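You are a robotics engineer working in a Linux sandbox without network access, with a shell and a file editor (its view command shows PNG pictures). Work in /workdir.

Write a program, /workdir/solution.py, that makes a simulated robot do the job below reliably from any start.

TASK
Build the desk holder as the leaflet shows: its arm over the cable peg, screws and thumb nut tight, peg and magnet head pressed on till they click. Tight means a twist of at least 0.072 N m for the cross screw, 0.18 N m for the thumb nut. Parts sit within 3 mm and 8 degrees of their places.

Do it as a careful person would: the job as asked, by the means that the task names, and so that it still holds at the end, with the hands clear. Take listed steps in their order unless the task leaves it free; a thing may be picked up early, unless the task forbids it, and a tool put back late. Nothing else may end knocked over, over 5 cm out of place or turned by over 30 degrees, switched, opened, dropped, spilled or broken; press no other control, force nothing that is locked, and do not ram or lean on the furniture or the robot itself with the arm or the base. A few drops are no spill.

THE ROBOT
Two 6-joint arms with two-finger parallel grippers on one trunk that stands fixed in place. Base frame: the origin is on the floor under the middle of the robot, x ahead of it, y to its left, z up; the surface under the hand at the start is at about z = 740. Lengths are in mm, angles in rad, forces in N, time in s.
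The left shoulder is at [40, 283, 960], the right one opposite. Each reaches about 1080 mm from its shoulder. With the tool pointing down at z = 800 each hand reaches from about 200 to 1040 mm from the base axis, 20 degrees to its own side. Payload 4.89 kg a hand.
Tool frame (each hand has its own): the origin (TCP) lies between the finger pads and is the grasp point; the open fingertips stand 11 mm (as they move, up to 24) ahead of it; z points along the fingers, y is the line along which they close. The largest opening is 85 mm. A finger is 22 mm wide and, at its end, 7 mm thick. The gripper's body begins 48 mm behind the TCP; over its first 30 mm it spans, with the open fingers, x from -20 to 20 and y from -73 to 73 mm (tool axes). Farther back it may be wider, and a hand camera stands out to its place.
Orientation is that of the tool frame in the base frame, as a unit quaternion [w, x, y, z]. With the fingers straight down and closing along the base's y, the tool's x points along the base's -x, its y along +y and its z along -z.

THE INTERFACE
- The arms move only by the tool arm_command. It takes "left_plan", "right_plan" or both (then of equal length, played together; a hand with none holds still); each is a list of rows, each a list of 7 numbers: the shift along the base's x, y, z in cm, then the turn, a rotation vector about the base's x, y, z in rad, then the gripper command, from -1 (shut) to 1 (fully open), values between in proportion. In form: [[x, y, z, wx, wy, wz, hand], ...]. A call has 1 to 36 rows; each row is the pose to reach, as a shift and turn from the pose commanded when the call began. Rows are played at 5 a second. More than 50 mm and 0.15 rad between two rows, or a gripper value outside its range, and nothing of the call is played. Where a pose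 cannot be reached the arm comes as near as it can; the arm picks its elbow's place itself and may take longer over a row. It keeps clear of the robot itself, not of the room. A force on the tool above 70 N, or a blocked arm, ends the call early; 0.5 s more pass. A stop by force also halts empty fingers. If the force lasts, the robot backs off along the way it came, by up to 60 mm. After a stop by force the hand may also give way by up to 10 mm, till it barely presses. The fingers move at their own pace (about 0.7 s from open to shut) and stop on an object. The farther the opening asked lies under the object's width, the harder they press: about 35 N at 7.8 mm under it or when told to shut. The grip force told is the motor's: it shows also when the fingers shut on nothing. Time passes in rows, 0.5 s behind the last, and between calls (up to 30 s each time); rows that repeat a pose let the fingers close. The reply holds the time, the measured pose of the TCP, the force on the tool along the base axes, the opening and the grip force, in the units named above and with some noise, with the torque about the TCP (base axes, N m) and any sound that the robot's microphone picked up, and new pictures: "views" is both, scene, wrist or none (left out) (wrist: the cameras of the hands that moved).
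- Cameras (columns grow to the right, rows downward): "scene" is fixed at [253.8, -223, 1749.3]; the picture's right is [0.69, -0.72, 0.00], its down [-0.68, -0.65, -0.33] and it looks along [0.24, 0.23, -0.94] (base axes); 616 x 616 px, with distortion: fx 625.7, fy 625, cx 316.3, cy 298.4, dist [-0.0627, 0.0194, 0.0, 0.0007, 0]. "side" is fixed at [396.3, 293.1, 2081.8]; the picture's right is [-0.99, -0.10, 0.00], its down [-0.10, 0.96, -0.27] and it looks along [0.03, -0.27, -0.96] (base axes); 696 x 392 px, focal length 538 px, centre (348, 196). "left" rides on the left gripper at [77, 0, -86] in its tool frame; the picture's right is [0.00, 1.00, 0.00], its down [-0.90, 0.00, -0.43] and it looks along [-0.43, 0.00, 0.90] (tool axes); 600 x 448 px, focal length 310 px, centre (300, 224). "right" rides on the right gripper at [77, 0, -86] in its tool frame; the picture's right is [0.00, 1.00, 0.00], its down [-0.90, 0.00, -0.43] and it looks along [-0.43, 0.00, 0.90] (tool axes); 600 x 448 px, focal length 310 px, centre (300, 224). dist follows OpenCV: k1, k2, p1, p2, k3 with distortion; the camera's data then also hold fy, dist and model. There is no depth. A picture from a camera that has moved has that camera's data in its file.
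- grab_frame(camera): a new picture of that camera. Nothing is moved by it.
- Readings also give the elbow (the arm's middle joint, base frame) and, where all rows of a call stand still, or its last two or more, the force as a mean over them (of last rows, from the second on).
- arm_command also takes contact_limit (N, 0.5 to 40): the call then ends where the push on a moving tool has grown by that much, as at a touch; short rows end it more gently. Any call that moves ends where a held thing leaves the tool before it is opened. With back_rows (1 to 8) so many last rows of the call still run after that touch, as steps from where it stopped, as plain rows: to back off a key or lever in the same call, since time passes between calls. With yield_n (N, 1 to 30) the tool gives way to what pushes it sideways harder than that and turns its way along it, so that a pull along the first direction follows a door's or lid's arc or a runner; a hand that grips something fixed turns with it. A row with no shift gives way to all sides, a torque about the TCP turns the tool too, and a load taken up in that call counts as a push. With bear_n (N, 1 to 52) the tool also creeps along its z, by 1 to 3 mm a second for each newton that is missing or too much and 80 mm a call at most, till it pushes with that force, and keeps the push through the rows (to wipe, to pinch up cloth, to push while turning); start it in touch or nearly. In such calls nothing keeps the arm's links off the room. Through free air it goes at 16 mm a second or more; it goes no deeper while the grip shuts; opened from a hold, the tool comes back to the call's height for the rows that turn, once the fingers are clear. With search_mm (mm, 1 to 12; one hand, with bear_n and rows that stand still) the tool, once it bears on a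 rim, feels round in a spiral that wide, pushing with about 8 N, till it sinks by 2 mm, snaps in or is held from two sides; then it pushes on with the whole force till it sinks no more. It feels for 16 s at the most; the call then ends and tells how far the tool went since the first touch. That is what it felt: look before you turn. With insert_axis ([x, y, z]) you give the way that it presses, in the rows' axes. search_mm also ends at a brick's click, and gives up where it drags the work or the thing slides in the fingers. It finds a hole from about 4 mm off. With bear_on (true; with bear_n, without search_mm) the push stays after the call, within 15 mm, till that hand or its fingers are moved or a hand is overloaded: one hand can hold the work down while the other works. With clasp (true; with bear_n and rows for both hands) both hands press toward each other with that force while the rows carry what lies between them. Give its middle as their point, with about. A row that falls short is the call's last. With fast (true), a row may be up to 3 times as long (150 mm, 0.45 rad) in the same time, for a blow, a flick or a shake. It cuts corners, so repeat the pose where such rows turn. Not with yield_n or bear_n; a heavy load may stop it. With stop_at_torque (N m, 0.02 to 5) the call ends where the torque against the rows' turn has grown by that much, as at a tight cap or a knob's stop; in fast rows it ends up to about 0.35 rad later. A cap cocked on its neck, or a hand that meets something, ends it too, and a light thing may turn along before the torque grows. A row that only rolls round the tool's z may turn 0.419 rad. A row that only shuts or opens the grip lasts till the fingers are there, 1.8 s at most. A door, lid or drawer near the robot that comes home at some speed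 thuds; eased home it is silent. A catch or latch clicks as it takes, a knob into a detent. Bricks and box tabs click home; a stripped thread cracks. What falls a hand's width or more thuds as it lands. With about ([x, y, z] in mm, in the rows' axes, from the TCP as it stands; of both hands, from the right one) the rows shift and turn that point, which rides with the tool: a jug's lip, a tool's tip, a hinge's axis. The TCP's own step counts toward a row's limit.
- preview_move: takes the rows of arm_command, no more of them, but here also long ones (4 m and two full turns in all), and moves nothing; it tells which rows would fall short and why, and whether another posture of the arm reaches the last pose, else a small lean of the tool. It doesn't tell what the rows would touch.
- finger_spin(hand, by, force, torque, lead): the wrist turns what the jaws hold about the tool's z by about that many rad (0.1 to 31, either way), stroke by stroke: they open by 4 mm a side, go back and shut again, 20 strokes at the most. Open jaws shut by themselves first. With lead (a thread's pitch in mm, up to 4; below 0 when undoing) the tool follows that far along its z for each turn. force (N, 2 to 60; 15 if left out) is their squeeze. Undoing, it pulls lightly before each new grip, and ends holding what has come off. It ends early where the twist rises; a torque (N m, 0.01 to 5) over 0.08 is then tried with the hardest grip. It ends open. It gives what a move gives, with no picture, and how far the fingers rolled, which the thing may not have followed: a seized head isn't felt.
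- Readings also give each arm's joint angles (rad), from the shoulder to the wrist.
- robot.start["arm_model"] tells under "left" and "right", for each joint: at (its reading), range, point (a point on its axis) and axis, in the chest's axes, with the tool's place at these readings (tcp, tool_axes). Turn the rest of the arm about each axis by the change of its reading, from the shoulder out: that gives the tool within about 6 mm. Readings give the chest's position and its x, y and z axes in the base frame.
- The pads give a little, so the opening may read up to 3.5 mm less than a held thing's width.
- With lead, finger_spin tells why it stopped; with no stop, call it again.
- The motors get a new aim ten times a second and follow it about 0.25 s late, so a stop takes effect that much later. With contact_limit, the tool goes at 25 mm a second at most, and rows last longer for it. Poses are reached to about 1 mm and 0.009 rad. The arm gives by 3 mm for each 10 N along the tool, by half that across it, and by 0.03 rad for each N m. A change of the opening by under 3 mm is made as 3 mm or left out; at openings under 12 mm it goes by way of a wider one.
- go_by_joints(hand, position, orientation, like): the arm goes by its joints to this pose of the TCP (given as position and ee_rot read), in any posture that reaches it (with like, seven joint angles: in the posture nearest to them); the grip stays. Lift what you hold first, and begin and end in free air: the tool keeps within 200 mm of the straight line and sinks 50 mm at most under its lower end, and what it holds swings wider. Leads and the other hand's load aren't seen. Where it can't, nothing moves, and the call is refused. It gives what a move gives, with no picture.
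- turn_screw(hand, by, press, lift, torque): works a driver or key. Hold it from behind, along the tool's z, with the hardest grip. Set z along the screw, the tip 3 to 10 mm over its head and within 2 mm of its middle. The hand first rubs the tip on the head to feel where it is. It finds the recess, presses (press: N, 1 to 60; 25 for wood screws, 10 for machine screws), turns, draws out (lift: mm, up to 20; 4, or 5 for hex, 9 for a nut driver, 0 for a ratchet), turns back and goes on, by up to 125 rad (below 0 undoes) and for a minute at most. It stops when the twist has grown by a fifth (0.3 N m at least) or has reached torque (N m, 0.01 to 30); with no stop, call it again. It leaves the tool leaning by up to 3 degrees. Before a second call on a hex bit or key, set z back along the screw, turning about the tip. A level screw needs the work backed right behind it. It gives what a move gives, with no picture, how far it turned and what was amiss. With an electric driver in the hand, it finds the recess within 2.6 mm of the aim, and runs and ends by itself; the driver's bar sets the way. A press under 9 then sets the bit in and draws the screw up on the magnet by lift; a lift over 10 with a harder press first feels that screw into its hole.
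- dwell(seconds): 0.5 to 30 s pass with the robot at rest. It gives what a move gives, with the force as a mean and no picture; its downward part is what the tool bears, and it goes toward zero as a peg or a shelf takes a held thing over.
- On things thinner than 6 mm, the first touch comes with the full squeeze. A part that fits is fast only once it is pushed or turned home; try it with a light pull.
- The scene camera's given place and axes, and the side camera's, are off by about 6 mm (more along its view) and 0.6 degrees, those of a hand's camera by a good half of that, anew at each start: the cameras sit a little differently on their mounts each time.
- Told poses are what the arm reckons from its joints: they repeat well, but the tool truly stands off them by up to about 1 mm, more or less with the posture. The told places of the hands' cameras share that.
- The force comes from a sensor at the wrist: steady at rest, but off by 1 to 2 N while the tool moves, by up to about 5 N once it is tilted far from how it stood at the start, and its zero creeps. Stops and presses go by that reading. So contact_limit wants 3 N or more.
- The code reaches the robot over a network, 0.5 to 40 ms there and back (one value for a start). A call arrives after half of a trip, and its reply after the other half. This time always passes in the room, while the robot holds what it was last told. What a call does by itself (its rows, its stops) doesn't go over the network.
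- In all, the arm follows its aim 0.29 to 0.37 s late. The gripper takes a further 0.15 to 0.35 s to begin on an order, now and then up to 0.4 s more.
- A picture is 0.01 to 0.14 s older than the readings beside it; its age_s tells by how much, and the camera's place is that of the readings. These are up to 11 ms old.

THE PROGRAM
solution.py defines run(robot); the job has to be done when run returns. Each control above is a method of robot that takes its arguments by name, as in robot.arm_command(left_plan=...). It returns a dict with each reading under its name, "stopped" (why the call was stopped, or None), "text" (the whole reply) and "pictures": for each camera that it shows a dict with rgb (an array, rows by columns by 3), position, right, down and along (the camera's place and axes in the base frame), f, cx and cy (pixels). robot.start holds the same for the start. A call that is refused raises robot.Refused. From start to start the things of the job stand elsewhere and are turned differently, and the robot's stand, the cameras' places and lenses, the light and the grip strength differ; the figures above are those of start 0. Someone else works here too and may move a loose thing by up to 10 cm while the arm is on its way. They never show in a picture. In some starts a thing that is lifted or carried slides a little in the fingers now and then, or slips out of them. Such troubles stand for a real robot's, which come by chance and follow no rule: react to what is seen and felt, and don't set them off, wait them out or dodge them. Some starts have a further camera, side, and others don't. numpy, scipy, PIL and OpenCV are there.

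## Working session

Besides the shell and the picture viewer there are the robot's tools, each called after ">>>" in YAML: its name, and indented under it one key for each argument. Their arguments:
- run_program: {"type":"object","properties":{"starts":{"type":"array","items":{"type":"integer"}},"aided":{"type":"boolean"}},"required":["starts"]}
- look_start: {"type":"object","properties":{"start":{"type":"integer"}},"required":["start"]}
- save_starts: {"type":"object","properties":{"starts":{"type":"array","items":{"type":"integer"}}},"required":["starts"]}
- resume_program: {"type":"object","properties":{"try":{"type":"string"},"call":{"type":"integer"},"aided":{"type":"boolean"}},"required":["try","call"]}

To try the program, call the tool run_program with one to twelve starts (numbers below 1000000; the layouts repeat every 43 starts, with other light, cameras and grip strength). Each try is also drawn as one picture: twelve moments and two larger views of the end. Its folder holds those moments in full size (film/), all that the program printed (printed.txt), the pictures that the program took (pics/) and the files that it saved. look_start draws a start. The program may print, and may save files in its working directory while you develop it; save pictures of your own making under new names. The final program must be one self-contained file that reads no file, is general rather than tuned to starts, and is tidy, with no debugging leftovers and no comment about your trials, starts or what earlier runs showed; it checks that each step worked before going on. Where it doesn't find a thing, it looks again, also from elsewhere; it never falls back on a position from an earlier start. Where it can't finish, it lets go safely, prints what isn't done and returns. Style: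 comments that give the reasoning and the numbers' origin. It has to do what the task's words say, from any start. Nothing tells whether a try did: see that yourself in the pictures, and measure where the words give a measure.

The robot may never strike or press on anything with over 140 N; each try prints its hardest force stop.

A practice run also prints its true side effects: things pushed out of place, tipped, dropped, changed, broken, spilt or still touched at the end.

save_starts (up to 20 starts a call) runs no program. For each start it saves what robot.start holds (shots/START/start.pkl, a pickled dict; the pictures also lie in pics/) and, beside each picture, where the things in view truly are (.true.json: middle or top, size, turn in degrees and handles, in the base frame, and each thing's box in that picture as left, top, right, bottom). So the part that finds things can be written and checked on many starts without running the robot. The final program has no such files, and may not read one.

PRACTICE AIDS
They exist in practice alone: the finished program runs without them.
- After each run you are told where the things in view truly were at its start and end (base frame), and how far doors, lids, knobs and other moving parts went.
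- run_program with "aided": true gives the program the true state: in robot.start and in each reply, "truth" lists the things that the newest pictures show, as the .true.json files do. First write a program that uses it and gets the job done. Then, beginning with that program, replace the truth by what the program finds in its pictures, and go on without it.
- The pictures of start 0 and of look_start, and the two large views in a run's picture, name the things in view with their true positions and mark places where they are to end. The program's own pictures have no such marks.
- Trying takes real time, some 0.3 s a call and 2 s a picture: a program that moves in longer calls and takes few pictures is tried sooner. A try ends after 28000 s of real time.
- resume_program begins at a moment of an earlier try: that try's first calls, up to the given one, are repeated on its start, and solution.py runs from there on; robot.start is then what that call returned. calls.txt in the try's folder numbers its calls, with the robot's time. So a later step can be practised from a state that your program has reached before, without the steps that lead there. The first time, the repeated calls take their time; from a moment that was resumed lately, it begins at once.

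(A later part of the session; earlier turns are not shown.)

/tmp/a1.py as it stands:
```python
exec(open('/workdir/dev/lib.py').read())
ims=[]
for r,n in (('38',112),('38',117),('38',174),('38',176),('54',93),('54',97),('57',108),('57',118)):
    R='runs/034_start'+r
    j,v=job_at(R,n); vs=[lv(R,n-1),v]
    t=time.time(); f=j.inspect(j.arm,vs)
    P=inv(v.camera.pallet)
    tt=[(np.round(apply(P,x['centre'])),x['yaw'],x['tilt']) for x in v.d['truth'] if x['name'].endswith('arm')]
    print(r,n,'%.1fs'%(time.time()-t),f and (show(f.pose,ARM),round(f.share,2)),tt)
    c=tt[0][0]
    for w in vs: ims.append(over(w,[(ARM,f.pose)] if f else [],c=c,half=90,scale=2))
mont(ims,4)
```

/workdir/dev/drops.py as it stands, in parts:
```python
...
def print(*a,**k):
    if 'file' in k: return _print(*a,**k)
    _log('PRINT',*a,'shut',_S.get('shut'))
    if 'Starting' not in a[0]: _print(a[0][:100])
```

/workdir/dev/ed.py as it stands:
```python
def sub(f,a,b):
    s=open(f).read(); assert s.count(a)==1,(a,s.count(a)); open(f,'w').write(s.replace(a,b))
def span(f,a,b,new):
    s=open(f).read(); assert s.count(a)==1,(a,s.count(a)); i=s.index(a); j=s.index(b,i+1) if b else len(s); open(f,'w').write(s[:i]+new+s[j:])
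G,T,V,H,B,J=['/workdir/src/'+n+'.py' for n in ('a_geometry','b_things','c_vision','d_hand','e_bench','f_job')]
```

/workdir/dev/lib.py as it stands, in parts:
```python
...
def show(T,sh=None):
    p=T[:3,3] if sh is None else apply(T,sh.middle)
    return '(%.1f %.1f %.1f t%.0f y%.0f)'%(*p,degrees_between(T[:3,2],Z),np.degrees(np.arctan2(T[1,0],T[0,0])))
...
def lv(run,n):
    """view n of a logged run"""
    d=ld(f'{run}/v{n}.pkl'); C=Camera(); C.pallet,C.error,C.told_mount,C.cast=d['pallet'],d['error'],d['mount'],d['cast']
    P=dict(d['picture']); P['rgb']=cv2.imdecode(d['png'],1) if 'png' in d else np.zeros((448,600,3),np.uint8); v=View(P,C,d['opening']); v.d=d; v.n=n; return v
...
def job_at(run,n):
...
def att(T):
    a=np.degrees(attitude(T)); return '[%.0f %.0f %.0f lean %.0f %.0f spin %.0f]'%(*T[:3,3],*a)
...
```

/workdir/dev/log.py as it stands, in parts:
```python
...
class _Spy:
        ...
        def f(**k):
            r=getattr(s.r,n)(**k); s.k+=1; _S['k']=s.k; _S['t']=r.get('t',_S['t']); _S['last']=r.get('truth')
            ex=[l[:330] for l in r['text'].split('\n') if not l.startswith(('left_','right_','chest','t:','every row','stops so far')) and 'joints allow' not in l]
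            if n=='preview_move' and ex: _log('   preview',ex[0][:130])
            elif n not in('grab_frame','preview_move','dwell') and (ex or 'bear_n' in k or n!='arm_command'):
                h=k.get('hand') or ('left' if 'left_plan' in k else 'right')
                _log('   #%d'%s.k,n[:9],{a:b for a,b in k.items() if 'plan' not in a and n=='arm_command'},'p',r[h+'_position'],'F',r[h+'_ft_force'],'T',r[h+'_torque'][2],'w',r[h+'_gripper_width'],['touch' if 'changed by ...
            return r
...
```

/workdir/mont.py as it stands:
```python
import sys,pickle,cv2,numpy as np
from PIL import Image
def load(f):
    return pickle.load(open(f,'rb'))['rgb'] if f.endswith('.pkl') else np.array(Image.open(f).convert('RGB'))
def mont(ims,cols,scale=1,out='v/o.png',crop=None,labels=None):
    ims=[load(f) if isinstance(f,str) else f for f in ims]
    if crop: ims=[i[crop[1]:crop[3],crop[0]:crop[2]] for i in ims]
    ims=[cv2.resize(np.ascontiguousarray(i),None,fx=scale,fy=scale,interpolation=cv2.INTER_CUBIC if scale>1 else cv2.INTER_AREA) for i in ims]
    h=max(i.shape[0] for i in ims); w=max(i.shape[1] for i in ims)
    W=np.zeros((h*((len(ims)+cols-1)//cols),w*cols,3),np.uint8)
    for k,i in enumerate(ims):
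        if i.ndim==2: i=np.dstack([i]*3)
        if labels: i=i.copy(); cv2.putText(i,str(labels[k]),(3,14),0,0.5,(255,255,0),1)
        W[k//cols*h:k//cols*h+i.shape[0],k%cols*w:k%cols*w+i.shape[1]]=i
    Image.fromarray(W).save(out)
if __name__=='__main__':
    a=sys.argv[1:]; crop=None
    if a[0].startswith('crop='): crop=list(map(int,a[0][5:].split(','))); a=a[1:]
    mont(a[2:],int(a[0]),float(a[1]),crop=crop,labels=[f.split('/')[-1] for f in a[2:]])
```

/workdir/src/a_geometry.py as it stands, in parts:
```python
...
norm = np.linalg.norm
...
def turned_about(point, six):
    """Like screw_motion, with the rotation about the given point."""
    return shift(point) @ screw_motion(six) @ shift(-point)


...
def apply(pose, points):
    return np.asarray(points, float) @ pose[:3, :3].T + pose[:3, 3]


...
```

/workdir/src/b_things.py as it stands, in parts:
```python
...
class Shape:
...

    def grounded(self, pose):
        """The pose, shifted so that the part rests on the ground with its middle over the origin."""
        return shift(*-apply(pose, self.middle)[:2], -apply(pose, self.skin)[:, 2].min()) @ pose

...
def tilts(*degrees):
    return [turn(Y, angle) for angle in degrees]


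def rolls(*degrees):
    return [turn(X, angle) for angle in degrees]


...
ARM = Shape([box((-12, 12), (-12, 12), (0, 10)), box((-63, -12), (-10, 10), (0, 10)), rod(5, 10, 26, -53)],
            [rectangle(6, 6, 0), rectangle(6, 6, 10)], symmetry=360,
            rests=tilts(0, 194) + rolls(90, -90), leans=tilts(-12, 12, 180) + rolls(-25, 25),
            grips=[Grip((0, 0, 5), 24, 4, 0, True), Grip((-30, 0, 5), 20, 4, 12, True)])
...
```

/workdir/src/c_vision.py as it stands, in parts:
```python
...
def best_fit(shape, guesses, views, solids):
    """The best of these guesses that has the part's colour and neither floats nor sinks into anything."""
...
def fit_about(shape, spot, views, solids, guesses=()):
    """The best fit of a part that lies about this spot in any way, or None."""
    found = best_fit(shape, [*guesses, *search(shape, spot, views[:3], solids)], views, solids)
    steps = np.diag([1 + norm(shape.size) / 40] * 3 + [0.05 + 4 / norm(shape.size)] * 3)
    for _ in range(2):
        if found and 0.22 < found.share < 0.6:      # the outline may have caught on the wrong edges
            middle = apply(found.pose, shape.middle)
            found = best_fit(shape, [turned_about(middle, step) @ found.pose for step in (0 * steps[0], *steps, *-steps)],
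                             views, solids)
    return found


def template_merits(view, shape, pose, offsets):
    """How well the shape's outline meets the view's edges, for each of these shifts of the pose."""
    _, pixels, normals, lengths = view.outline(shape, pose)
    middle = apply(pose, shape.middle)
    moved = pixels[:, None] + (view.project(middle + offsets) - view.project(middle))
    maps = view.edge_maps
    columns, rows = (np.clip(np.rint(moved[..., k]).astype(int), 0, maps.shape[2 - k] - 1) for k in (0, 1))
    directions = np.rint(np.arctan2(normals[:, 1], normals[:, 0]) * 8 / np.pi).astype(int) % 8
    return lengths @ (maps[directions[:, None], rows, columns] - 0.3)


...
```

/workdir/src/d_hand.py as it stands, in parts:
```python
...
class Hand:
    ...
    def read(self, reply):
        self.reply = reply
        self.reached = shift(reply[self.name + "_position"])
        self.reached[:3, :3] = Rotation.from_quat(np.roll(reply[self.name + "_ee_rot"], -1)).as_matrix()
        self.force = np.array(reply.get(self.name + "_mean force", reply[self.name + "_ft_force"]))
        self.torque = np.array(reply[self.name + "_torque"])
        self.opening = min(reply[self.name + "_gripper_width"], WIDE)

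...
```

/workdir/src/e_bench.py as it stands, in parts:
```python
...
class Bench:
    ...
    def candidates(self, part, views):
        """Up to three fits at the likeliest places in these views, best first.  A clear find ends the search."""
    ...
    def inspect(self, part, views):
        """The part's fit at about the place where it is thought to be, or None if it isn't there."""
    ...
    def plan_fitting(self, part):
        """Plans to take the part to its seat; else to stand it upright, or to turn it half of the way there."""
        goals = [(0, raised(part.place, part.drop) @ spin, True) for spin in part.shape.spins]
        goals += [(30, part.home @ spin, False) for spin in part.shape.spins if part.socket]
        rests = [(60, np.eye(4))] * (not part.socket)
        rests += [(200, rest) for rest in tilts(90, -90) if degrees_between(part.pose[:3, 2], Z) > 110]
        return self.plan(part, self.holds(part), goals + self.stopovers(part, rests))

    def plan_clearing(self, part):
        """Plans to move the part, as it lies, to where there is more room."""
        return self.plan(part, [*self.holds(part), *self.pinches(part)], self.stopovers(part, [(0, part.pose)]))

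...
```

View /workdir/v/o.png

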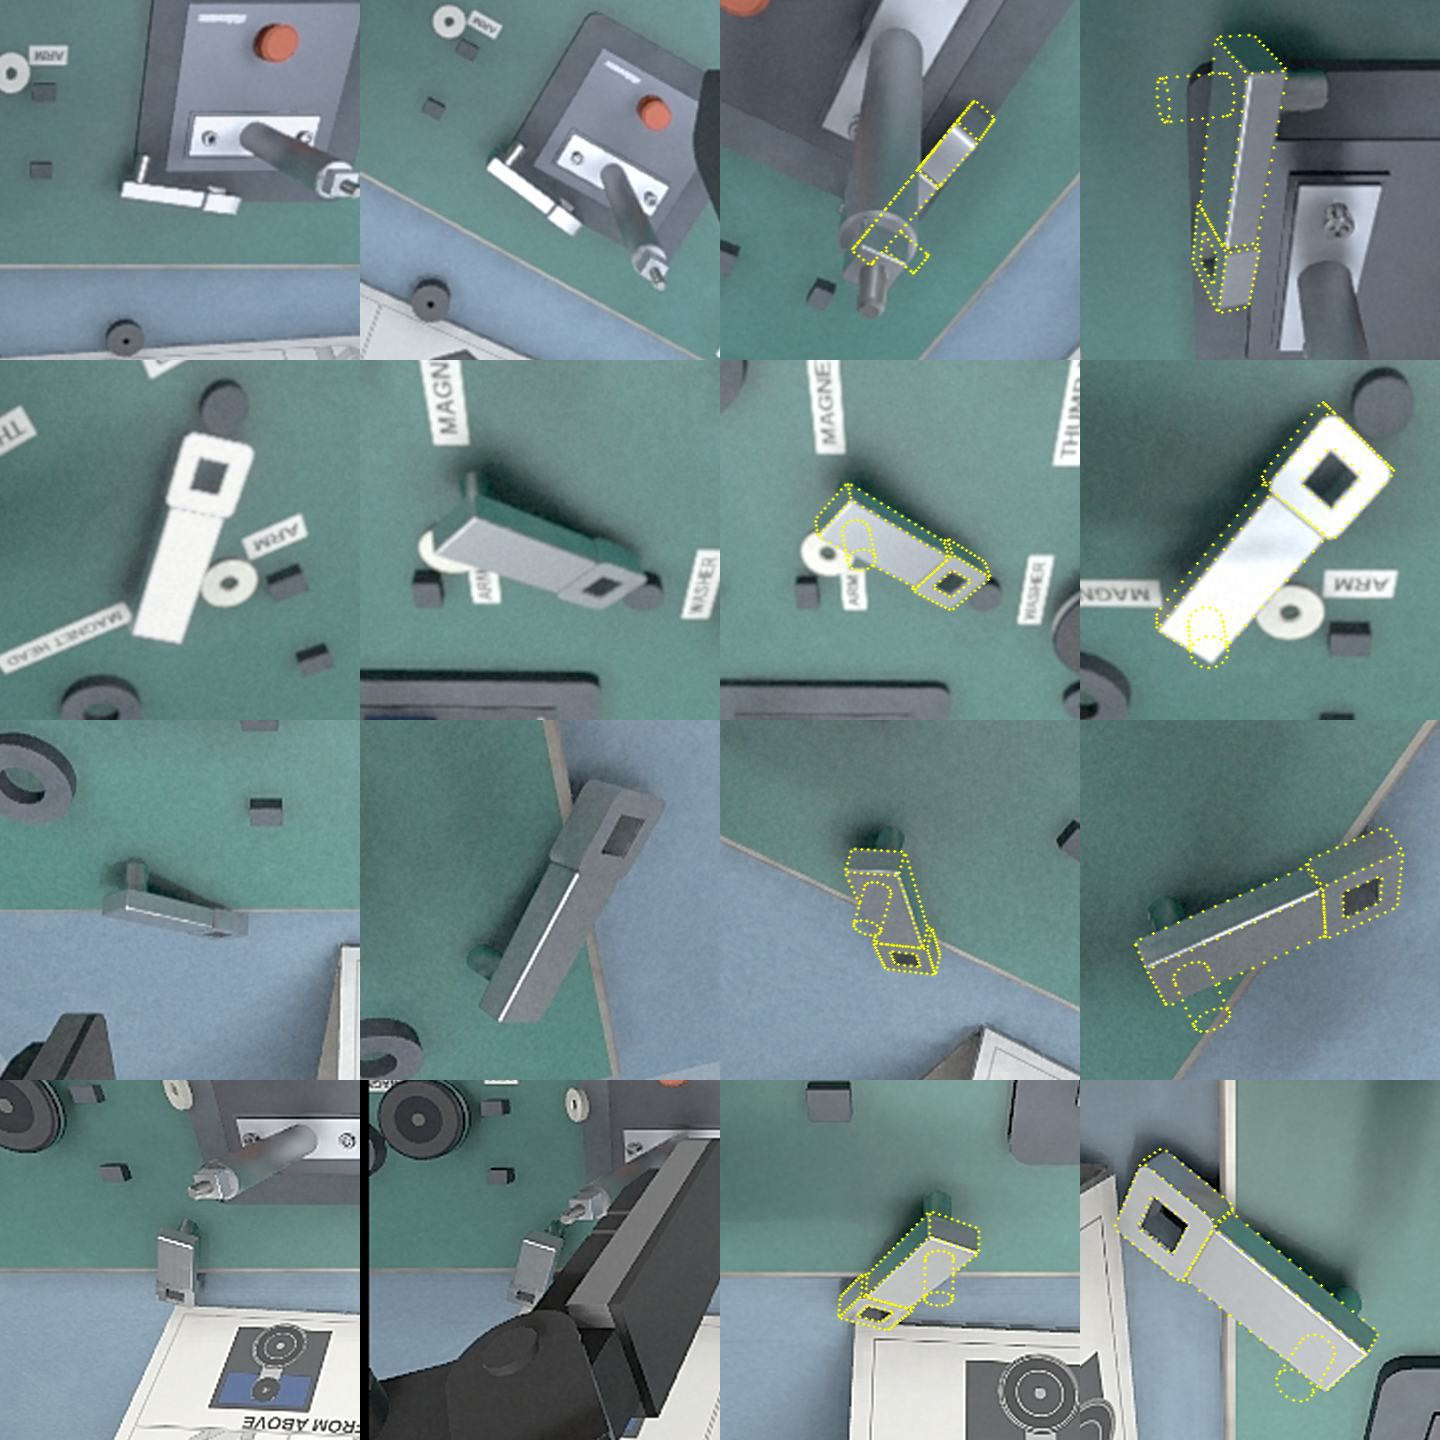

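```bash
cd /workdir && cat > /tmp/e.py <<'E'
exec(open('/workdir/dev/ed.py').read())
sub(T,"rests=tilts(0, 194) + rolls(90, -90), leans=tilts(-12, 12, 180) + rolls(-25, 25),",
      "rests=tilts(0, 166) + rolls(90, -90), leans=tilts(-12, 12, 153, 180) + rolls(-115, -65, -25, 25, 65, 115),")
sub(T,"""    def grounded(self, pose):""","""    def flipped(self, pose):
        \"\"\"The pose with the part upside down and its main body in the same place: the two look much alike.\"\"\"
        return pose @ turned_about(np.array(self.grips[0].point), (0, 0, 0, np.pi, 0, 0))

    def grounded(self, pose):""")
span(V,"    steps = np.diag([1 + norm(shape.size)","def template_merits",'''    steps = np.diag([1 + norm(shape.size) / 40] * 3 + [0.05 + 4 / norm(shape.size)] * 3)
    for _ in range(2):
        if found and found.share > 0.22:
            guesses = [found.pose, shape.flipped(found.pose)]
            if found.share < 0.6:       # the outline may have caught on the wrong edges
                middle = apply(found.pose, shape.middle)
                guesses += [turned_about(middle, step) @ found.pose for step in (*steps, *-steps)]
            found = best_fit(shape, guesses, views, solids)
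    return found


''')
E
python3 /tmp/e.py && python3 /tmp/a1.py; cat dev/insp.py; grep -h "measure \[" runs/03*/log.txt runs/029*/log.txt | awk '{print}' | sed -E 's/^ *[0-9]+ measure \[([a-z ]+)\] -> ([-0-9.inf]+).*/\1;\2/' | python3 -c "
import sys,collections,numpy as np
d=collections.defaultdict(list)
for l in sys.stdin:
    a,b=l.strip().split(';'); d[a].append(float(b))
for k,v in d.items():
    v=np.sort(v); print(k,len(v),v[:6],v[np.isfinite(v)][-4:])
"
```

```text
38 112 6.1s None [(array([ 91., -43.,  18.]), -98.0, 90)]
38 117 7.7s ('(88.2 -41.0 15.5 t110 y85)', np.float64(0.55)) [(array([ 88., -43.,  17.]), 180.0, 110)]
38 174 3.5s None [(array([  -2., -160.,    8.]), -132.0, 165)]
38 176 7.0s ('(-3.5 -160.1 7.2 t166 y138)', np.float64(0.64)) [(array([  -2., -160.,    8.]), -132.0, 165)]
54 93 5.0s None [(array([ 145., -176.,    4.]), 128.0, 153)]
54 97 5.7s ('(145.5 -175.8 4.2 t152 y44)', np.float64(0.49)) [(array([ 145., -176.,    4.]), 128.0, 153)]
57 108 5.2s None [(array([ 149., -107.,    3.]), 64.0, 153)]
57 118 5.2s ('(149.5 -105.8 2.7 t153 y-31)', np.float64(0.66)) [(array([ 149., -107.,    3.]), 64.0, 153)]
# re-run every logged inspection and first survey against truth
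exec(open('/workdir/dev/lib.py').read())
import re,os
for R in sum((sorted(glob.glob('runs/'+a)) for a in sys.argv[1:]),[]):
    L=open(R+'/log.txt').read(); out=[]
    m=re.search(r'candidates .* v(\d+)',L); n=int(m[1]); j,v=job_at(R,n+1); vs=[lv(R,k) for k in range(n-3,n+1)]
    for w in vs: w.camera=vs[-1].camera; w.place()
    for p in j.parts: p.pose=p.home
    it=iter(vs); j.view_of=lambda *a:next(it); j.survey()
    def err(p,pose,vs):
        T=[apply(inv(w.camera.pallet),t['centre']) for w in vs for t in w.d['truth'] or [] if t['name'].endswith(p.name)]
        return min([norm(apply(pose,p.shape.middle)-t) for t in T],default=99)
    out.append('survey '+' '.join(p.name[-3:]+('-' if p.pose is None else '%.0f'%err(p,p.pose,vs)) for p in j.parts if p.home is None)+' |')
    for m in [] if os.environ.get("S") else re.finditer(r'inspect \[(.*?)\] -> (None|mid\((\S+) (\S+) .* t(\S+) .* s(\S+)) v(\d+)',L):
        n=int(m[7]); j,v=job_at(R,n); vs=[lv(R,n-1),v]
        ps=[q for q in j.parts if q.name==m[1] and q.pose is not None]
        if not ps: continue
        p=min(ps,key=lambda q:norm(v.project(apply(q.pose,q.shape.middle))-(300,170)))
        if p.is_home and m[2]!='None': continue
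        f=j.inspect(p,vs)
        out.append('%s %s>%s'%(p.name[-3:],m[6] and 't%d%s'%(float(m[5]),m[6][1:]),f and 't%d%s e%.0f'%(degrees_between(f.pose[:3,2],Z),('%.2f'%f.share)[1:],err(p,f.pose,vs))))
    print(R[5:],'; '.join(out),flush=True)
cable peg 42 [0.26 0.32 0.34 0.38 0.41 0.42] [3.87 5.96 7.68 8.43]
column 83 [-0.66 -0.63 -0.59 -0.59 -0.57 -0.56] [0.55 0.61 0.62 2.64]
screw 82 [-5.26 -5.1  -5.03 -4.84 -4.46 -4.26] [1.14 1.61 1.62 1.67]
foot cover 14 [-0.2  -0.04 -0.01  0.01  0.06  0.18] [0.41 0.49 0.63 0.83]
arm 14 [-1.19 -1.1  -1.03 -0.95 -0.92 -0.92] [-0.55 -0.31 -0.04 -0.  ]
washer 14 [-0.45  0.24  0.35  0.38  0.4   0.43] [0.81 0.94 1.01 1.14]
thumb nut 14 [-0.57 -0.52 -0.44 -0.02  0.04  0.06] [0.24 0.25 0.45 0.54]
magnet head 15 [-6.24 -5.86  0.2   0.53  0.72  0.82] [1.11 1.15 1.18 1.3 ]
```

```bash
cd /workdir && cat > /tmp/a2.py <<'E'
exec(open('/workdir/dev/lib.py').read())
for r,n in (('38',112),('38',174),('54',93),('57',108)):
    R='runs/034_start'+r
    j,v=job_at(R,n); vs=[lv(R,n-1),v]
    t=time.time(); F=j.candidates(j.arm,vs)
    print(r,n,'lead',show(j.arm.pose,ARM),'%.1fs'%(time.time()-t),[(show(f.pose,ARM),round(f.share,2)) for f in F])
def pl(x): return x and (x.hand.name,att(x.pose@x.hold),att(x.goal@x.hold),x.opening,np.round(x.grip.point),x.final,show(x.goal))
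for r,n in (('38',117),('38',176),('54',97),('57',118)):
    R='runs/034_start'+r
    j,v=job_at(R,n); vs=[lv(R,n-1),v]
    j.arm.pose=j.inspect(j.arm,vs).pose
    print(r,n,show(j.arm.pose,ARM))
    for k in range(3):
        t=time.time(); x=j.plan_fitting(j.arm); print('  fit','%.1f'%(time.time()-t),pl(x))
        if not x: x=j.plan_clearing(j.arm); print('  clear',pl(x))
        if not x or x.final: break
        j.arm.pose=x.goal
E
python3 /tmp/a2.py
```

```text
38 112 lead (63.2 -87.5 13.1 t0 y0) 34.0s [('(94.3 -43.2 15.2 t104 y81)', np.float64(0.52)), ('(-128.0 -84.8 34.0 t80 y89)', np.float64(0.31))]
38 174 lead (-8.3 -208.9 13.0 t0 y147) 27.0s [('(-3.2 -160.4 7.2 t166 y138)', np.float64(0.54)), ('(2.3 -162.3 15.1 t15 y141)', np.float64(0.29))]
54 93 lead (69.1 -108.1 13.0 t0 y-0) 5.7s [('(145.5 -175.8 4.4 t152 y44)', np.float64(0.55))]
57 108 lead (75.3 -121.7 19.7 t11 y-45) 23.7s [('(149.6 -106.8 3.1 t150 y-33)', np.float64(0.46)), ('(-118.8 171.9 10.7 t101 y-89)', np.float64(0.29))]
38 117 (88.2 -41.0 15.5 t110 y85)
  fit 0.0 None
  clear ('left', '[98 -44 38 lean 34 9 spin -75]', '[-17 -200 33 lean -9 34 spin 15]', np.float64(29.74159477818233), array([-22.,   3.,   5.]), np.False_, '(-44.0 -195.5 16.3 t110 y175)')
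  fit 0.0 None
  clear ('left', '[-20 -202 30 lean 0 0 spin 0]', '[-20 -202 30 lean 0 0 spin 0]', np.float64(31.353357461396257), array([-25.,   3.,   6.]), np.False_, '(-44.0 -195.5 16.3 t110 y175)')
  fit 0.0 None
  clear ('left', '[-20 -202 30 lean 0 0 spin 0]', '[-20 -202 30 lean 0 0 spin 0]', np.float64(31.353357461396257), array([-25.,   3.,   6.]), np.False_, '(-44.0 -195.5 16.3 t110 y175)')
38 176 (-3.5 -160.1 7.2 t166 y138)
  fit 0.2 ('right', '[-14 -151 26 lean 34 38 spin -42]', '[-31 -192 28 lean -22 -12 spin -60]', 38, array([0, 0, 5]), np.False_, '(-26.5 -198.7 12.0 t90 y-60)')
  fit 0.1 ('right', '[-15 -219 51 lean 56 32 spin -60]', '[27 -1 138 lean 0 -25 spin 0]', 34, array([-30,   0,   5]), np.True_, '(65.6 -0.6 114.0 t0 y0)')
54 97 (145.5 -175.8 4.2 t152 y44)
  fit 1.8 ('left', '[161 -171 20 lean 43 -35 spin -152]', '[-120 -128 30 lean -15 0 spin -90]', 38, array([0, 0, 5]), np.False_, '(-120.0 -137.0 12.0 t90 y-90)')
  fit 0.1 ('left', '[-120 -161 51 lean 65 -0 spin -90]', '[26 1 138 lean -0 -25 spin -1]', 34, array([-30,   0,   5]), np.True_, '(65.0 0.4 114.0 t0 y-1)')
57 118 (149.5 -105.8 2.7 t153 y-31)
  fit 0.4 ('right', '[146 -98 32 lean -22 -23 spin -23]', '[1 -282 56 lean 18 30 spin -30]', 34, array([-30,   0,   5]), np.False_, '(-8.7 -276.5 12.0 t90 y150)')
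  fit 0.1 ('right', '[-29 -265 51 lean -32 -56 spin 150]', '[27 -0 138 lean -0 -25 spin -0]', 34, array([-30,   0,   5]), np.True_, '(65.4 -0.4 114.0 t0 y-0)')
```

```bash
cd /workdir && ls dev; cat lg; for s in 45 51 44; do echo == $s; awk '/INJECT screwdriver/{f=1} f' runs/034_start$s/log.txt | grep -E "INJECT|check_hold|lower|plan \[|pick \[|inspect|PRINT" | head -24 | cut -c1-200; done
```

```text
base.py
cal.py
cal11.npy
cyc.py
drops.py
e1.py
e2.py
e3.py
e3h.py
e4.py
e5.py
ed.py
finds.py
geo.py
heights.py
holds.py
inj.py
insp.py
lib.py
log.py
mc.py
mcs.py
meas.py
prev.py
slide.py
why.py
x1.py
x2.py
x3.py
x4.py
x5.py
#!/bin/bash
# lg RUN START FROM [N] [WIDTH] [EXCLUDE]
sed -n "/$3/,\$p" /workdir/runs/$1_start$2/log.txt | grep -v -E "home_in|PRINT|feel|survey|bear_n': 4|'touch'${6:+|$6}" | sed "s/arm_comma //; s/'contact_limit'/cl/; s/'insert_axis': \[0, 0, -1\]/ax/; s/ -> None//; s/stopped in row [0-9]* (\w* hand): //; s/-> plan //; s/ hand would fall short//; s/it sank and bears again, or is held from two sides/sank/" | cut -c1-${5:-170} | awk '{k=substr($0,7,40)} k!=p{print} {p=k}' | head -${4:-40}
== 45
 1156 INJECT screwdriver [21 232 327 lean 0 -1 spin 0]
 1166 inspect [screwdriver] -> None v122 true(-53 152 15 t22)
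 1181 inspect [screwdriver] -> None v124 true(-53 152 15 t22)
 1189 inspect [screwdriver] -> None v126 true(-53 152 15 t22)
 1250 inspect [screwdriver] -> mid(-54.3 151.2 12.5 t85.0 y-136.4) s0.55 v136 true(-53 151 15 t22)
 1250 plan [screwdriver] -> None v136
 1250 plan [screwdriver] -> plan right pick[-54 151 32 lean 0 0 spin 45] put[-60 210 32 lean 0 0 spin 45] open39 grip[  0.  -0. 102.]/5.0 w25.6 a0.0 final=0 v136
 1275 check_hold v138 d [ 0.01 -0.76 -0.01] [ 0.   -0.    0.32] fit(20.9 219.5 23.0 t84.7 y-137.6) s0.79 m571
 1275 pick [screwdriver] -> None v138 (20.4 220.3 3.6 t85.0 y-136.9) w27.3
 1286 check_hold v139 d [ 0.   -0.42 -0.01] [ 0.   -0.    0.15] fit(14.2 279.4 20.9 t84.6 y-136.8) s0.80 m577
 1298 lower [] -> 0.11 
 1309 inspect [screwdriver] -> mid(-58.6 210.4 12.5 t85.0 y-136.3) s0.55 v141 true(-58 209 16 t22)
 1320 plan [screwdriver] -> plan left pick[-117 154 32 lean 28 -29 spin 44] put[32 255 185 lean 0 45 spin -0] open44 grip[  0   0 172]/20.0 w30.5 a0.0 final=0 v141
 1338 check_hold v143 d [0.   0.01 0.  ] [ 0. -0. -0.] fit(12.8 277.7 22.9 t84.9 y-134.3) s0.52 m39
 1338 pick [screwdriver] -> None v143 (12.8 277.8 3.6 t85.0 y-136.7) w33.5
 1354 check_hold v144 d [0.34 0.01 0.48] [ 0.01 -0.03  0.01] fit(19.7 254.4 87.8 t0.3 y-179.9) s0.72 m68
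 1369 lower [] -> 3.78 
 1381 inspect [screwdriver] -> mid(17.5 254.6 102.0 t1.1 y-0.0) s0.73 v146 true(21 255 102 t85)
 1381 plan [screwdriver] -> plan left pick[16 254 176 lean 0 -1 spin 0] put[65 29 198 lean 0 0 spin -0] open44 grip[  0   0 172]/20.0 w30.5 a0.0 final=1 v146
 1402 check_hold v148 d [-0.    0.06  0.  ] [-0.02 -0.    0.  ] fit(19.0 255.3 81.7 t1.1 y-0.2) s0.69 m177
 1402 pick [screwdriver] -> None v148 (19.5 255.1 0.0 t1.1 y-0.0) w33.5
 1416 check_hold v149 d [-0.    0.18  0.  ] [-0.07 -0.   -0.  ] fit(25.5 20.8 40.7 t0.3 y-0.1) s0.68 m173
 1425 check_hold v150 d [ 0.01 -0.02  0.  ] [-0.01  0.   -0.  ] fit(65.6 28.1 39.2 t0.2 y-0.1) s0.69 m176
 1670 check_hold v151 d [ 0.01 -0.13 -0.  ] [0.04 0.   0.  ] fit(26.3 18.8 39.5 t0.3 y-0.2) s0.72 m139
== 51
 1419 INJECT screwdriver [31 187 327 lean 0 -0 spin -0]
 1431 inspect [screwdriver] -> None v150 true(-70 226 8 t173)
 1463 inspect [screwdriver] -> mid(-69.9 225.5 12.5 t85.0 y162.8) s0.53 v152 true(-70 226 8 t173)
 1463 plan [screwdriver] -> None v152
 1471 plan [screwdriver] -> plan right pick[-70 226 32 lean 0 0 spin 165] put[-60 230 32 lean 0 0 spin 105] open39 grip[  0.  -0. 102.]/5.0 w25.6 a0.0 final=0 v152
 1492 check_hold v154 d [-0. -0.  0.] [-0.    0.    0.04] fit(29.2 199.1 23.4 t85.0 y163.6) s0.74 m474
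 1492 pick [screwdriver] -> None v154 (29.0 198.3 3.6 t85.0 y164.0) w27.2
 1500 check_hold v155 d [-0.01  0.08 -0.  ] [-0.    0.    0.09] fit(-36.9 131.0 21.9 t85.1 y101.3) s0.81 m534
 1512 lower [] -> 0.26 
 1523 inspect [screwdriver] -> mid(-59.8 230.4 12.5 t85.0 y102.7) s0.61 v157 true(-62 232 9 t173)
 1531 plan [screwdriver] -> plan left pick[-78 312 30 lean -49 -11 spin -77] put[30 255 187 lean 0 35 spin -0] open44 grip[  0   0 172]/20.0 w30.5 a0.0 final=0 v157
 1548 check_hold v159 d [45.51  0.09 26.29] [-0.01 14.6   0.01] fit(-39.8 140.3 -28.2 t70.2 y102.6) s0.55 m48
 1548 pick [screwdriver] -> None v159 (-38.1 131.0 3.6 t85.0 y102.6) w33.6
 1563 check_hold v160 d [-0.    0.01 -0.  ] [ 0.01 -0.    0.01] fit(19.6 254.7 88.1 t0.1 y179.9) s0.55 m49
 1576 lower [] -> -1.99 
 1590 inspect [screwdriver] -> None v162 true(39 170 15 t0)
 1621 inspect [screwdriver] -> mid(38.5 169.2 12.5 t85.0 y154.5) s0.54 v164 true(39 170 15 t0)
 1621 plan [screwdriver] -> plan left pick[-34 204 34 lean -9 -18 spin -26] put[34 255 184 lean 0 65 spin -0] open44 grip[  0   0 172]/20.0 w30.5 a-5.0 final=0 v164
 1644 check_hold v166 d [-1.    0.02 -1.96] [ 0.01 -1.25 -0.  ] fit(128.6 128.4 25.2 t86.2 y156.7) s0.70 m187
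 1644 pick [screwdriver] -> None v166 (128.4 127.9 3.6 t85.0 y154.9) w33.2
 1657 check_hold v167 d [ 0.   -0.56  0.  ] [0.07 0.   0.17] fit(20.3 254.0 87.7 t0.3 y179.9) s0.73 m197
 1672 lower [] -> 3.42 
 1687 inspect [screwdriver] -> mid(19.6 254.3 102.0 t0.4 y0.0) s0.64 v169 true(24 254 102 t87)
 1687 plan [screwdriver] -> plan left pick[20 254 176 lean 0 0 spin 0] put[66 29 198 lean 0 0 spin -0] open44 grip[  0   0 172]/20.0 w30.5 a0.0 final=1 v169
== 44
 1354 INJECT screwdriver [48 121 326 lean -0 0 spin 0]
 1363 inspect [screwdriver] -> None v137 true(90 24 22 t66)
 1394 inspect [screwdriver] -> mid(94.4 23.9 19.7 t85.0 y-83.7) s0.53 v139 true(90 24 22 t66)
 1394 plan [screwdriver] -> plan left pick[103 -54 41 lean 30 3 spin 96] put[34 255 182 lean 0 55 spin -0] open44 grip[  0   0 172]/20.0 w30.5 a0.0 final=0 v139
 1417 check_hold v141 d [-2.24 -0.04 -3.33] [ 0.   -1.23 -0.  ] fit(82.2 125.4 35.5 t86.3 y-84.3) s0.73 m99
 1417 pick [screwdriver] -> None v141 (82.9 124.9 10.8 t85.0 y-84.0) w29.4
 1438 check_hold v142 d [ 0.   -0.08  0.01] [0.01 0.   0.02] fit(19.2 255.4 87.8 t0.2 y-179.8) s0.75 m106
 1453 lower [] -> 0.95 
 1468 inspect [screwdriver] -> mid(21.1 253.4 102.0 t1.2 y0.0) s0.76 v144 true(22 257 102 t86)
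 1468 plan [screwdriver] -> plan left pick[22 252 176 lean 1 1 spin -0] put[65 30 198 lean 0 0 spin 0] open44 grip[  0   0 172]/20.0 w30.5 a0.0 final=1 v144
 1489 check_hold v146 d [ 0.01 -0.07 -0.  ] [0.03 0.   0.  ] fit(19.2 255.3 81.3 t1.3 y-0.0) s0.74 m143
 1489 pick [screwdriver] -> None v146 (19.5 255.0 0.0 t1.2 y0.0) w29.4
 1503 check_hold v147 d [ 0.01  0.16 -0.  ] [-0.04  0.   -0.  ] fit(24.8 20.8 41.3 t0.1 y-0.0) s0.78 m155
 1512 check_hold v148 d [ 0.01  0.01 -0.  ] [-0.  0.  0.] fit(65.0 30.8 38.9 t0.4 y0.5) s0.75 m144
 1776 check_hold v149 d [-0.02  0.03 -0.  ] [-0. -0.  0.] fit(26.1 -20.8 40.7 t0.2 y-0.0) s0.40 m46
 1785 check_hold v150 d [-0.93 -0.01 -2.53] [ 0.01 -0.12  0.  ] fit(65.9 -29.3 41.8 t0.2 y0.0) s0.57 m95
 1788 check_hold v151 d [-0.01  0.01 -0.  ] [-0. -0. -0.] fit(64.5 -29.4 38.9 t0.2 y0.0) s0.54 m87
 2014 check_hold v152 d [-0.01  0.08 -0.  ] [-0.02 -0.   -0.  ] fit(24.8 -20.7 41.5 t0.3 y0.1) s0.37 m36
 2023 check_hold v153 d [-0. -0. -0.] [0.01 0.   0.  ] fit(64.1 -29.1 39.5 t0.1 y0.1) s0.39 m44
 2123 check_hold v154 d [-0.01 -0.05 -0.  ] [ 0.01 -0.    0.  ] fit(25.7 -19.9 41.0 t0.1 y0.1) s0.41 m47
 2132 check_hold v155 d [-0.   -0.08 -0.  ] [ 0.02 -0.    0.  ] fit(64.8 -29.4 39.3 t0.2 y0.1) s0.37 m35
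 2226 check_hold v156 d [-16.69  -0.1   -2.6 ] [ 0.02 -5.5   0.  ] fit(40.9 -19.8 43.6 t5.3 y0.1) s0.54 m78
 2226 PRINT Starting over with tightening the screws: the screwdriver has shifted in the fingers shut 29.4
 2228 check_hold v157 d [-0.01 -0.05 -0.  ] [ 0. -0.  0.] fit(40.9 -19.8 43.7 t5.3 y0.1) s0.53 m75
```

```bash
cd /workdir && for s in 45 44; do echo == $s; awk '/INJECT screwdriver/{f=1} f' runs/034_start$s/log.txt | grep -E "INJECT|check_hold|lower|plan \[|pick \[|inspect|PRINT|turn_scre|find_tip" | tail -n +19 | head -48 | sed 's/\[screwdriver\]//' | cut -c1-185; done
```

```text
== 45
 1381 plan  -> plan left pick[16 254 176 lean 0 -1 spin 0] put[65 29 198 lean 0 0 spin -0] open44 grip[  0   0 172]/20.0 w30.5 a0.0 final=1 v146
 1402 check_hold v148 d [-0.    0.06  0.  ] [-0.02 -0.    0.  ] fit(19.0 255.3 81.7 t1.1 y-0.2) s0.69 m177
 1402 pick  -> None v148 (19.5 255.1 0.0 t1.1 y-0.0) w33.5
 1416 check_hold v149 d [-0.    0.18  0.  ] [-0.07 -0.   -0.  ] fit(25.5 20.8 40.7 t0.3 y-0.1) s0.68 m173
 1420 find_tip v149 -1.25 held [  0.16   0.24 175.53]
 1425 check_hold v150 d [ 0.01 -0.02  0.  ] [-0.01  0.   -0.  ] fit(65.6 28.1 39.2 t0.2 y-0.1) s0.69 m176
 1489    #1050 turn_scre {} p [550.8, -1.8, 950.5] F [-0.8, 1.1, -0.8] T -0.02 w 32.7 ['turned: 11.345']
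 1547    #1055 turn_scre {} p [549.9, -1.7, 948.9] F [-0.4, 1.3, -0.7] T -0.06 w 32.7 ['turned: 2.967']
 1599    #1060 turn_scre {} p [550.7, -0.9, 948.1] F [-0.8, 1.0, -1.5] T -0.02 w 32.7 ['turned: 4.712']
 1641    #1065 turn_scre {} p [551.9, -0.6, 943.7] F [-1.0, 0.5, 4.5] T -0.02 w 31.6 ['turned: 0.0', 'stopped: the bit has found no recess']
 1670 check_hold v151 d [ 0.01 -0.13 -0.  ] [0.04 0.   0.  ] fit(26.3 18.8 39.5 t0.3 y-0.2) s0.72 m139
 1674 find_tip v151 0.5 held [ -1.08   0.09 175.52]
 1679 check_hold v152 d [ 0.01 -0.11 -0.  ] [0.03 0.   0.  ] fit(65.8 28.1 38.4 t0.3 y-0.2) s0.68 m127
 1728    #1104 turn_scre {} p [551.1, -1.7, 941.9] F [-0.7, 0.5, 1.5] T 0.0 w 31.6 ['turned: 1.396', 'stopped: the twist has grown']
 1806 check_hold v153 d [ 0.   -0.02 -0.  ] [-0.  0. -0.] fit(26.5 -19.9 41.3 t0.0 y0.5) s0.72 m140
 1809 find_tip v153 0.25 held [ -0.57  -0.03 175.52]
 1814 check_hold v154 d [-0.01 -0.03 -0.01] [0.01 0.   0.  ] fit(65.9 -28.8 39.1 t0.1 y0.5) s0.58 m99
 1884    #1183 turn_scre {} p [550.5, -58.8, 944.2] F [-1.4, 0.5, -0.9] T -0.02 w 31.6 ['turned: 14.347']
 1943    #1188 turn_scre {} p [550.0, -58.0, 938.3] F [-1.4, 0.8, -0.6] T -0.03 w 31.6 ['turned: 7.697']
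 1995    #1193 turn_scre {} p [550.0, -59.2, 933.1] F [-1.2, 0.8, -0.5] T -0.03 w 31.3 ['turned: 12.252']
 2019    #1198 turn_scre {} p [552.2, -59.6, 924.0] F [-1.1, 1.0, 2.6] T -0.02 w 31.3 ['turned: 0.035', 'stopped: the twist has grown']
 2063 check_hold v155 d [-61.17  -0.07   0.08] [  0.01 -20.79  -0.  ] fit(81.0 255.4 87.7 t20.6 y0.4) s0.54 m63
 2066 check_hold v156 d [-10.78  -0.24  32.03] [0.04 0.08 0.02] fit(18.0 254.6 54.4 t0.1 y-0.2) s0.73 m66
 2069 check_hold v157 d [ 0.   -0.04  0.  ] [-0.01 -0.   -0.  ] fit(19.4 254.7 88.3 t0.2 y-0.1) s0.74 m68
 2082 lower [] -> -1.95 
 2093 inspect  -> None v159 true(-0 327 6 t113)
 2122 inspect  -> mid(0.4 327.8 8.1 t79.4 y-30.1) s0.59 v161 true(-0 327 6 t113)
 2122 PRINT Starting over with tightening the screws: the screwdriver is not in its holder shut 33.5
 2133 inspect  -> mid(1.5 329.1 7.6 t79.2 y-48.1) s0.59 v163 true(-0 327 6 t113)
 2133 plan  -> plan left pick[71 276 28 lean 26 36 spin 141] put[23 255 192 lean 0 35 spin -0] open37 grip[  0   0 172]/20.0 w30.5 a-8.5 final=0 v163
 2158 check_hold v165 d [48.18  0.05 26.34] [-0.   16.45  0.  ] fit(-69.9 378.8 -42.8 t63.3 y-41.4) s0.57 m80
 2158 pick  -> None v165 (-80.4 389.8 -11.6 t79.2 y-47.6) w34.0
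 2173 check_hold v166 d [0.   0.01 0.  ] [-0.  0. -0.] fit(20.9 254.8 88.4 t0.2 y-179.9) s0.47 m55
 2187 lower [] -> -1.41 
 2198 inspect  -> None v168 true(44 323 5 t167)
 2218 inspect  -> None v170 true(44 323 5 t167)
 2253 inspect  -> None v176 true(44 322 6 t167)
 2262 inspect  -> None v178 true(44 322 6 t167)
 2288 inspect  -> None v182 true
 2299 inspect  -> None v184 true
 2363 inspect  -> None v194 true(44 323 5 t167)
 2385 inspect  -> None v198 true(44 323 5 t167)
 2450 inspect  -> None v208 true
 2478 inspect  -> None v212 true(44 322 6 t167)
 2501 inspect  -> None v216 true(44 322 5 t167)
 2513 PRINT Stopped at tightening the screws: the screwdriver was not found.  Not done: tightening the screws, sliding the foot cover on, setting the arm on, setting the washer on, scre
== 44
 1742    #1098 turn_scre {} p [498.7, -1.4, 934.1] F [0.6, 0.6, -0.6] T 0.02 w 29.1 ['turned: 0.035', 'stopped: the twist has grown']
 1776 check_hold v149 d [-0.02  0.03 -0.  ] [-0. -0.  0.] fit(26.1 -20.8 40.7 t0.2 y-0.0) s0.40 m46
 1780 find_tip v149 -1.75 held [  0.4    0.12 175.43]
 1785 check_hold v150 d [-0.93 -0.01 -2.53] [ 0.01 -0.12  0.  ] fit(65.9 -29.3 41.8 t0.2 y0.0) s0.57 m95
 1788 check_hold v151 d [-0.01  0.01 -0.  ] [-0. -0. -0.] fit(64.5 -29.4 38.9 t0.2 y0.0) s0.54 m87
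 1868    #1140 turn_scre {} p [500.3, -60.2, 944.8] F [0.2, -0.8, -1.7] T 0.01 w 29.1 ['turned: 0.524']
 1924    #1145 turn_scre {} p [501.0, -60.2, 941.8] F [-0.1, 0.2, -1.2] T 0.0 w 29.1 ['turned: 11.24']
 1982    #1150 turn_scre {} p [501.2, -58.7, 932.1] F [0.2, 0.0, -1.2] T -0.01 w 29.1 ['turned: 3.665', 'stopped: the bit has found no recess']
 2014 check_hold v152 d [-0.01  0.08 -0.  ] [-0.02 -0.   -0.  ] fit(24.8 -20.7 41.5 t0.3 y0.1) s0.37 m36
 2018 find_tip v152 -2.0 held [ -2.31   0.21 172.9 ]
 2023 check_hold v153 d [-0. -0. -0.] [0.01 0.   0.  ] fit(64.1 -29.1 39.5 t0.1 y0.1) s0.39 m44
 2095    #1190 turn_scre {} p [496.1, -56.7, 932.3] F [0.1, 0.0, -1.4] T 0.01 w 29.1 ['turned: 0.0', 'stopped: the bit has found no recess']
 2123 check_hold v154 d [-0.01 -0.05 -0.  ] [ 0.01 -0.    0.  ] fit(25.7 -19.9 41.0 t0.1 y0.1) s0.41 m47
 2127 find_tip v154 1.75 held [ -4.31   0.15 172.86]
 2132 check_hold v155 d [-0.   -0.08 -0.  ] [ 0.02 -0.    0.  ] fit(64.8 -29.4 39.3 t0.2 y0.1) s0.37 m35
 2194    #1229 turn_scre {} p [498.0, -56.0, 931.6] F [0.2, -0.2, -1.2] T 0.0 w 29.1 ['turned: 7.714', 'stopped: it turns freely and follows no thread']
 2226 check_hold v156 d [-16.69  -0.1   -2.6 ] [ 0.02 -5.5   0.  ] fit(40.9 -19.8 43.6 t5.3 y0.1) s0.54 m78
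 2226 PRINT Starting over with tightening the screws: the screwdriver has shifted in the fingers shut 29.4
 2228 check_hold v157 d [-0.01 -0.05 -0.  ] [ 0. -0.  0.] fit(40.9 -19.8 43.7 t5.3 y0.1) s0.53 m75
 2244 check_hold v158 d [-0.01 -0.07 -0.  ] [ 0.02 -0.    0.  ] fit(18.9 255.3 87.7 t0.3 y-0.0) s0.49 m64
 2255 lower [] -> 51.03 
 2269 inspect  -> None v160 true(-16 346 3 t24)
 2286 inspect  -> mid(-15.7 344.9 0.5 t85.0 y-14.8) s0.64 v162 true(-16 346 3 t24)
 2286 plan  -> None v162
 2292 plan  -> plan right pick[-16 345 20 lean 0 0 spin -15] put[-40 270 32 lean 0 0 spin -15] open39 grip[  0.   0. 102.]/5.0 w25.4 a0.0 final=0 v162
 2310 check_hold v164 d [-0.    0.73  0.  ] [-0.   -0.    0.35] fit(-115.3 371.4 12.3 t85.3 y-15.5) s0.74 m503
 2310 pick  -> None v164 (-114.9 370.9 -8.4 t85.0 y-14.7) w27.5
 2310 PRINT Starting over with tightening the screws: there is no room for the hand shut 27.5
 2314 check_hold v165 d [-0.    0.12  0.  ] [-0.   -0.    0.03] fit(-115.3 371.5 12.2 t85.3 y-15.6) s0.74 m507
 2319 PRINT Starting over with tightening the screws: there is no room for the hand shut 27.5
 2320 check_hold v166 d [-0.   -0.04  0.  ] [ 0.   -0.   -0.02] fit(-115.2 371.5 32.5 t85.3 y-15.7) s0.77 m531
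 2325 PRINT Starting over with tightening the screws: there is no room for the hand shut 27.5
 2326 check_hold v167 d [-0.   -0.01  0.  ] [ 0.   -0.   -0.02] fit(-115.1 371.7 52.7 t85.3 y-15.3) s0.79 m550
 2331 PRINT Starting over with tightening the screws: there is no room for the hand shut 27.5
 2332 check_hold v168 d [-0.  0.  0.] [ 0. -0. -0.] fit(-115.1 371.8 72.7 t85.3 y-15.3) s0.81 m571
 2353 inspect  -> mid(-15.6 345.5 0.5 t85.0 y-14.8) s0.65 v170 true(-16 347 4 t23)
 2353 plan  -> None v170
 2353 plan  -> plan right pick[-16 345 20 lean 0 0 spin 165] put[-40 270 32 lean 0 0 spin 135] open39 grip[  0.   0. 102.]/5.0 w25.4 a0.0 final=0 v170
 2372 check_hold v172 d [ 0.01 -0.18 -0.01] [0.   0.   0.02] fit(-113.3 372.6 12.1 t85.2 y-11.9) s0.78 m558
 2372 pick  -> None v172 (-113.1 372.6 -8.4 t85.0 y-15.1) w27.5
 2372 PRINT Starting over with tightening the screws: there is no room for the hand shut 27.5
 2376 check_hold v173 d [ 0.01 -0.16 -0.01] [0.   0.   0.04] fit(-113.3 372.7 12.1 t85.2 y-11.8) s0.78 m560
 2380 PRINT Starting over with tightening the screws: there is no room for the hand shut 27.5
 2382 check_hold v174 d [ 0.01 -0.06 -0.01] [0.   0.   0.01] fit(-113.3 372.7 32.3 t85.2 y-12.0) s0.81 m600
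 2386 PRINT Starting over with tightening the screws: there is no room for the hand shut 27.5
 2388 check_hold v175 d [ 0.01 -0.05 -0.01] [0.   0.   0.03] fit(-113.6 372.8 52.1 t85.2 y-12.1) s0.83 m616
 2393 PRINT Starting over with tightening the screws: there is no room for the hand shut 27.5
 2394 check_hold v176 d [ 0.01 -0.04 -0.01] [0.   0.   0.01] fit(-113.6 372.9 71.9 t85.2 y-12.1) s0.84 m621
```

```bash
cd /workdir && for d in runs/02[5-9]_* runs/03*; do [ -f $d/log.txt ] && grep -q turn_scre $d/log.txt && echo -n "${d#runs/} " && grep -E "turn_scre" $d/log.txt | sed -E "s/.* p \[[^,]*, [^,]*, ([0-9.]*)\].* w ([0-9.]*) \['turned: ([-0-9.]*)'(, 'stopped: (.{12}))?.*/\1\/\2\/\3\5/" | sed 's/the twist ha/!/; s/the bit has /?/; s/it turns fre/~/' | tr '\n' ' ' | cut -c1-260; done
```

```text
028_start12 950.5/30.1/13.561 948.8/30.1/8.273 945.3/29.0/1.937 939.3/29.0/0.035! 945.6/29.0/13.003 939.4/29.0/1.937? 932.8/29.0/11.589! 
028_start15 951.8/33.6/10.385 950.1/33.6/8.255 947.9/33.6/8.255 942.3/33.6/0.314! 950.4/33.6/8.43 948.5/33.6/8.255 942.1/33.6/10.14! 
028_start17 948.8/29.1/14.102 948.3/29.1/1.937 947.5/29.1/2.985 940.6/29.1/2.426! 948.4/29.1/12.671 942.0/29.1/7.732 939.3/29.1/3.159 933.3/29.1/0.855! 
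028_start25 951.6/29.1/10.402 950.2/29.1/8.43 949.1/29.1/3.159 942.4/29.1/1.955! 950.1/29.1/10.734 949.5/29.1/8.255 941.9/29.1/13.404! 
028_start36 950.4/29.0/15.097 948.7/29.0/6.667 948.0/29.0/3.159 942.7/29.0/0.035! 951.0/29.0/13.544 949.3/29.0/6.667 948.5/29.0/3.159 942.4/29.0/0.035! 
028_start5 946.7/29.0/15.638 944.5/29.0/6.667 934.9/29.0/5.184! 943.3/29.0/12.846 942.6/29.0/1.92 941.2/29.0/2.967 940.3/29.0/3.142 934.6/29.0/0.035! 
028_start6 950.4/29.2/12.654 941.3/29.2/8.238 940.7/29.2/1.937 932.2/29.2/0.576! 931.3/29.2/0.0? 939.5/29.2/0.0? 939.2/29.2/15.952 936.1/29.2/8.221 935.3/29.2/1.937 927.5/29.2/0.052! 
029_start19 950.1/30.0/14.277 949.3/30.0/8.43 947.2/30.0/3.159 941.9/30.0/0.052! 950.2/30.0/14.277 947.5/30.0/9.879 941.6/30.0/6.178! 
029_start20 950.6/29.6/8.238 949.3/29.6/3.159 948.1/29.6/3.159 942.0/29.6/5.655! 949.5/29.2/16.877 946.0/29.2/6.685 944.7/29.2/3.159 939.8/29.2/0.052! 
029_start23 947.3/29.2/1.745? 942.4/29.2/6.51? 938.6/29.2/1.763? 937.2/29.2/8.238 926.8/29.2/0.035! 931.5/28.9/0.0? 929.8/28.9/14.957 929.8/28.9/1.937 928.6/28.9/3.159 922.5/28.9/2.217! 
029_start24 949.7/29.0/8.43 947.5/29.0/3.142 946.4/29.0/2.985 945.4/29.0/3.159 935.2/29.0/0.035! 943.2/29.0/14.434 942.4/29.0/1.937 941.8/29.0/3.159 931.0/29.0/3.386! 
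029_start26 950.6/29.2/14.469 946.3/29.2/1.937 944.9/29.2/3.159 938.6/29.2/1.955! 947.1/29.2/8.255 945.7/29.2/3.159 936.5/29.2/9.477 931.1/29.2/0.052! 
029_start27 952.2/29.1/11.973 950.4/29.1/3.159 949.5/29.1/3.159 948.5/29.1/2.985 943.0/29.1/0.052! 950.7/29.1/14.277 949.8/29.1/8.255 942.5/29.1/9.32! 
029_start28 950.8/30.0/16.458 949.7/30.0/1.92 949.1/30.0/2.967 943.6/29.5/0.0? 942.6/29.5/2.025! 949.9/29.5/15.062 948.8/29.5/11.903 948.1/29.5/3.142 942.0/29.3/0.035! 
029_start29 949.8/29.3/12.828 948.5/29.3/10.21 946.8/29.3/8.43 941.5/29.3/0.052! 949.9/29.3/15.848 948.1/29.3/1.937 947.0/29.3/3.159 941.1/29.3/0.855! 
029_start30 951.4/34.0/14.539 950.0/34.0/8.395 943.1/34.0/6.912! 951.2/34.0/8.395 950.5/34.0/3.142 949.1/34.0/2.967 948.4/33.1/3.142 942.7/33.1/0.035! 
029_start31 951.1/29.9/10.559 948.0/29.6/15.83 942.2/29.6/6.789! 949.8/29.6/12.828 949.7/29.2/1.937 947.9/29.2/3.159 947.3/29.2/2.985 936.9/29.2/0.052! 
030_start37 951.8/30.0/8.43 950.6/30.0/3.159 948.9/30.0/9.477 942.4/30.0/0.052! 950.4/30.0/14.277 948.9/30.0/8.43 948.2/30.0/3.159 942.1/30.0/0.052! 
034_start38 951.8/34.0/8.238 950.0/34.0/8.238 948.6/34.0/8.221 942.8/34.0/0.035! 951.0/34.0/12.654 949.0/34.0/8.238 948.1/34.0/8.238 942.2/34.0/0.035! 
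034_start44 950.4/29.4/14.591 944.6/29.1/8.412 939.8/29.1/2.967 934.1/29.1/0.035! 944.8/29.1/0.524 941.8/29.1/11.24 932.1/29.1/3.665? 932.3/29.1/0.0? 931.6/29.1/7.714~ 
034_start45 950.5/32.7/11.345 948.9/32.7/2.967 948.1/32.7/4.712 943.7/31.6/0.0? 941.9/31.6/1.396! 944.2/31.6/14.347 938.3/31.6/7.697 933.1/31.3/12.252 924.0/31.3/0.035! 
034_start48 950.9/29.2/6.685 949.7/29.2/3.159 948.6/29.2/3.159 947.7/29.2/2.985 942.3/29.2/0.035! 944.6/29.2/15.115 943.9/29.2/1.937 943.3/29.2/2.985 934.3/29.2/1.082! 
034_start51 948.5/33.6/0.0? 950.1/33.2/12.654 948.9/33.2/8.238 941.7/33.2/7.435! 949.6/33.2/14.05 948.1/33.2/11.414 941.4/32.9/5.271! 
034_start54 949.4/33.6/16.825 947.7/33.6/8.221 947.4/33.6/1.92 941.4/33.6/0.035! 949.4/33.6/8.238 948.0/33.6/8.221 946.8/33.6/8.221 941.2/33.6/0.035! 
034_start57 950.7/29.2/14.294 949.8/29.2/1.937 948.4/29.2/2.985 941.9/29.2/2.426! 951.5/29.2/2.112 949.9/29.2/2.985 949.1/29.2/3.159 948.3/29.2/2.985 942.0/29.2/0.576! 
```

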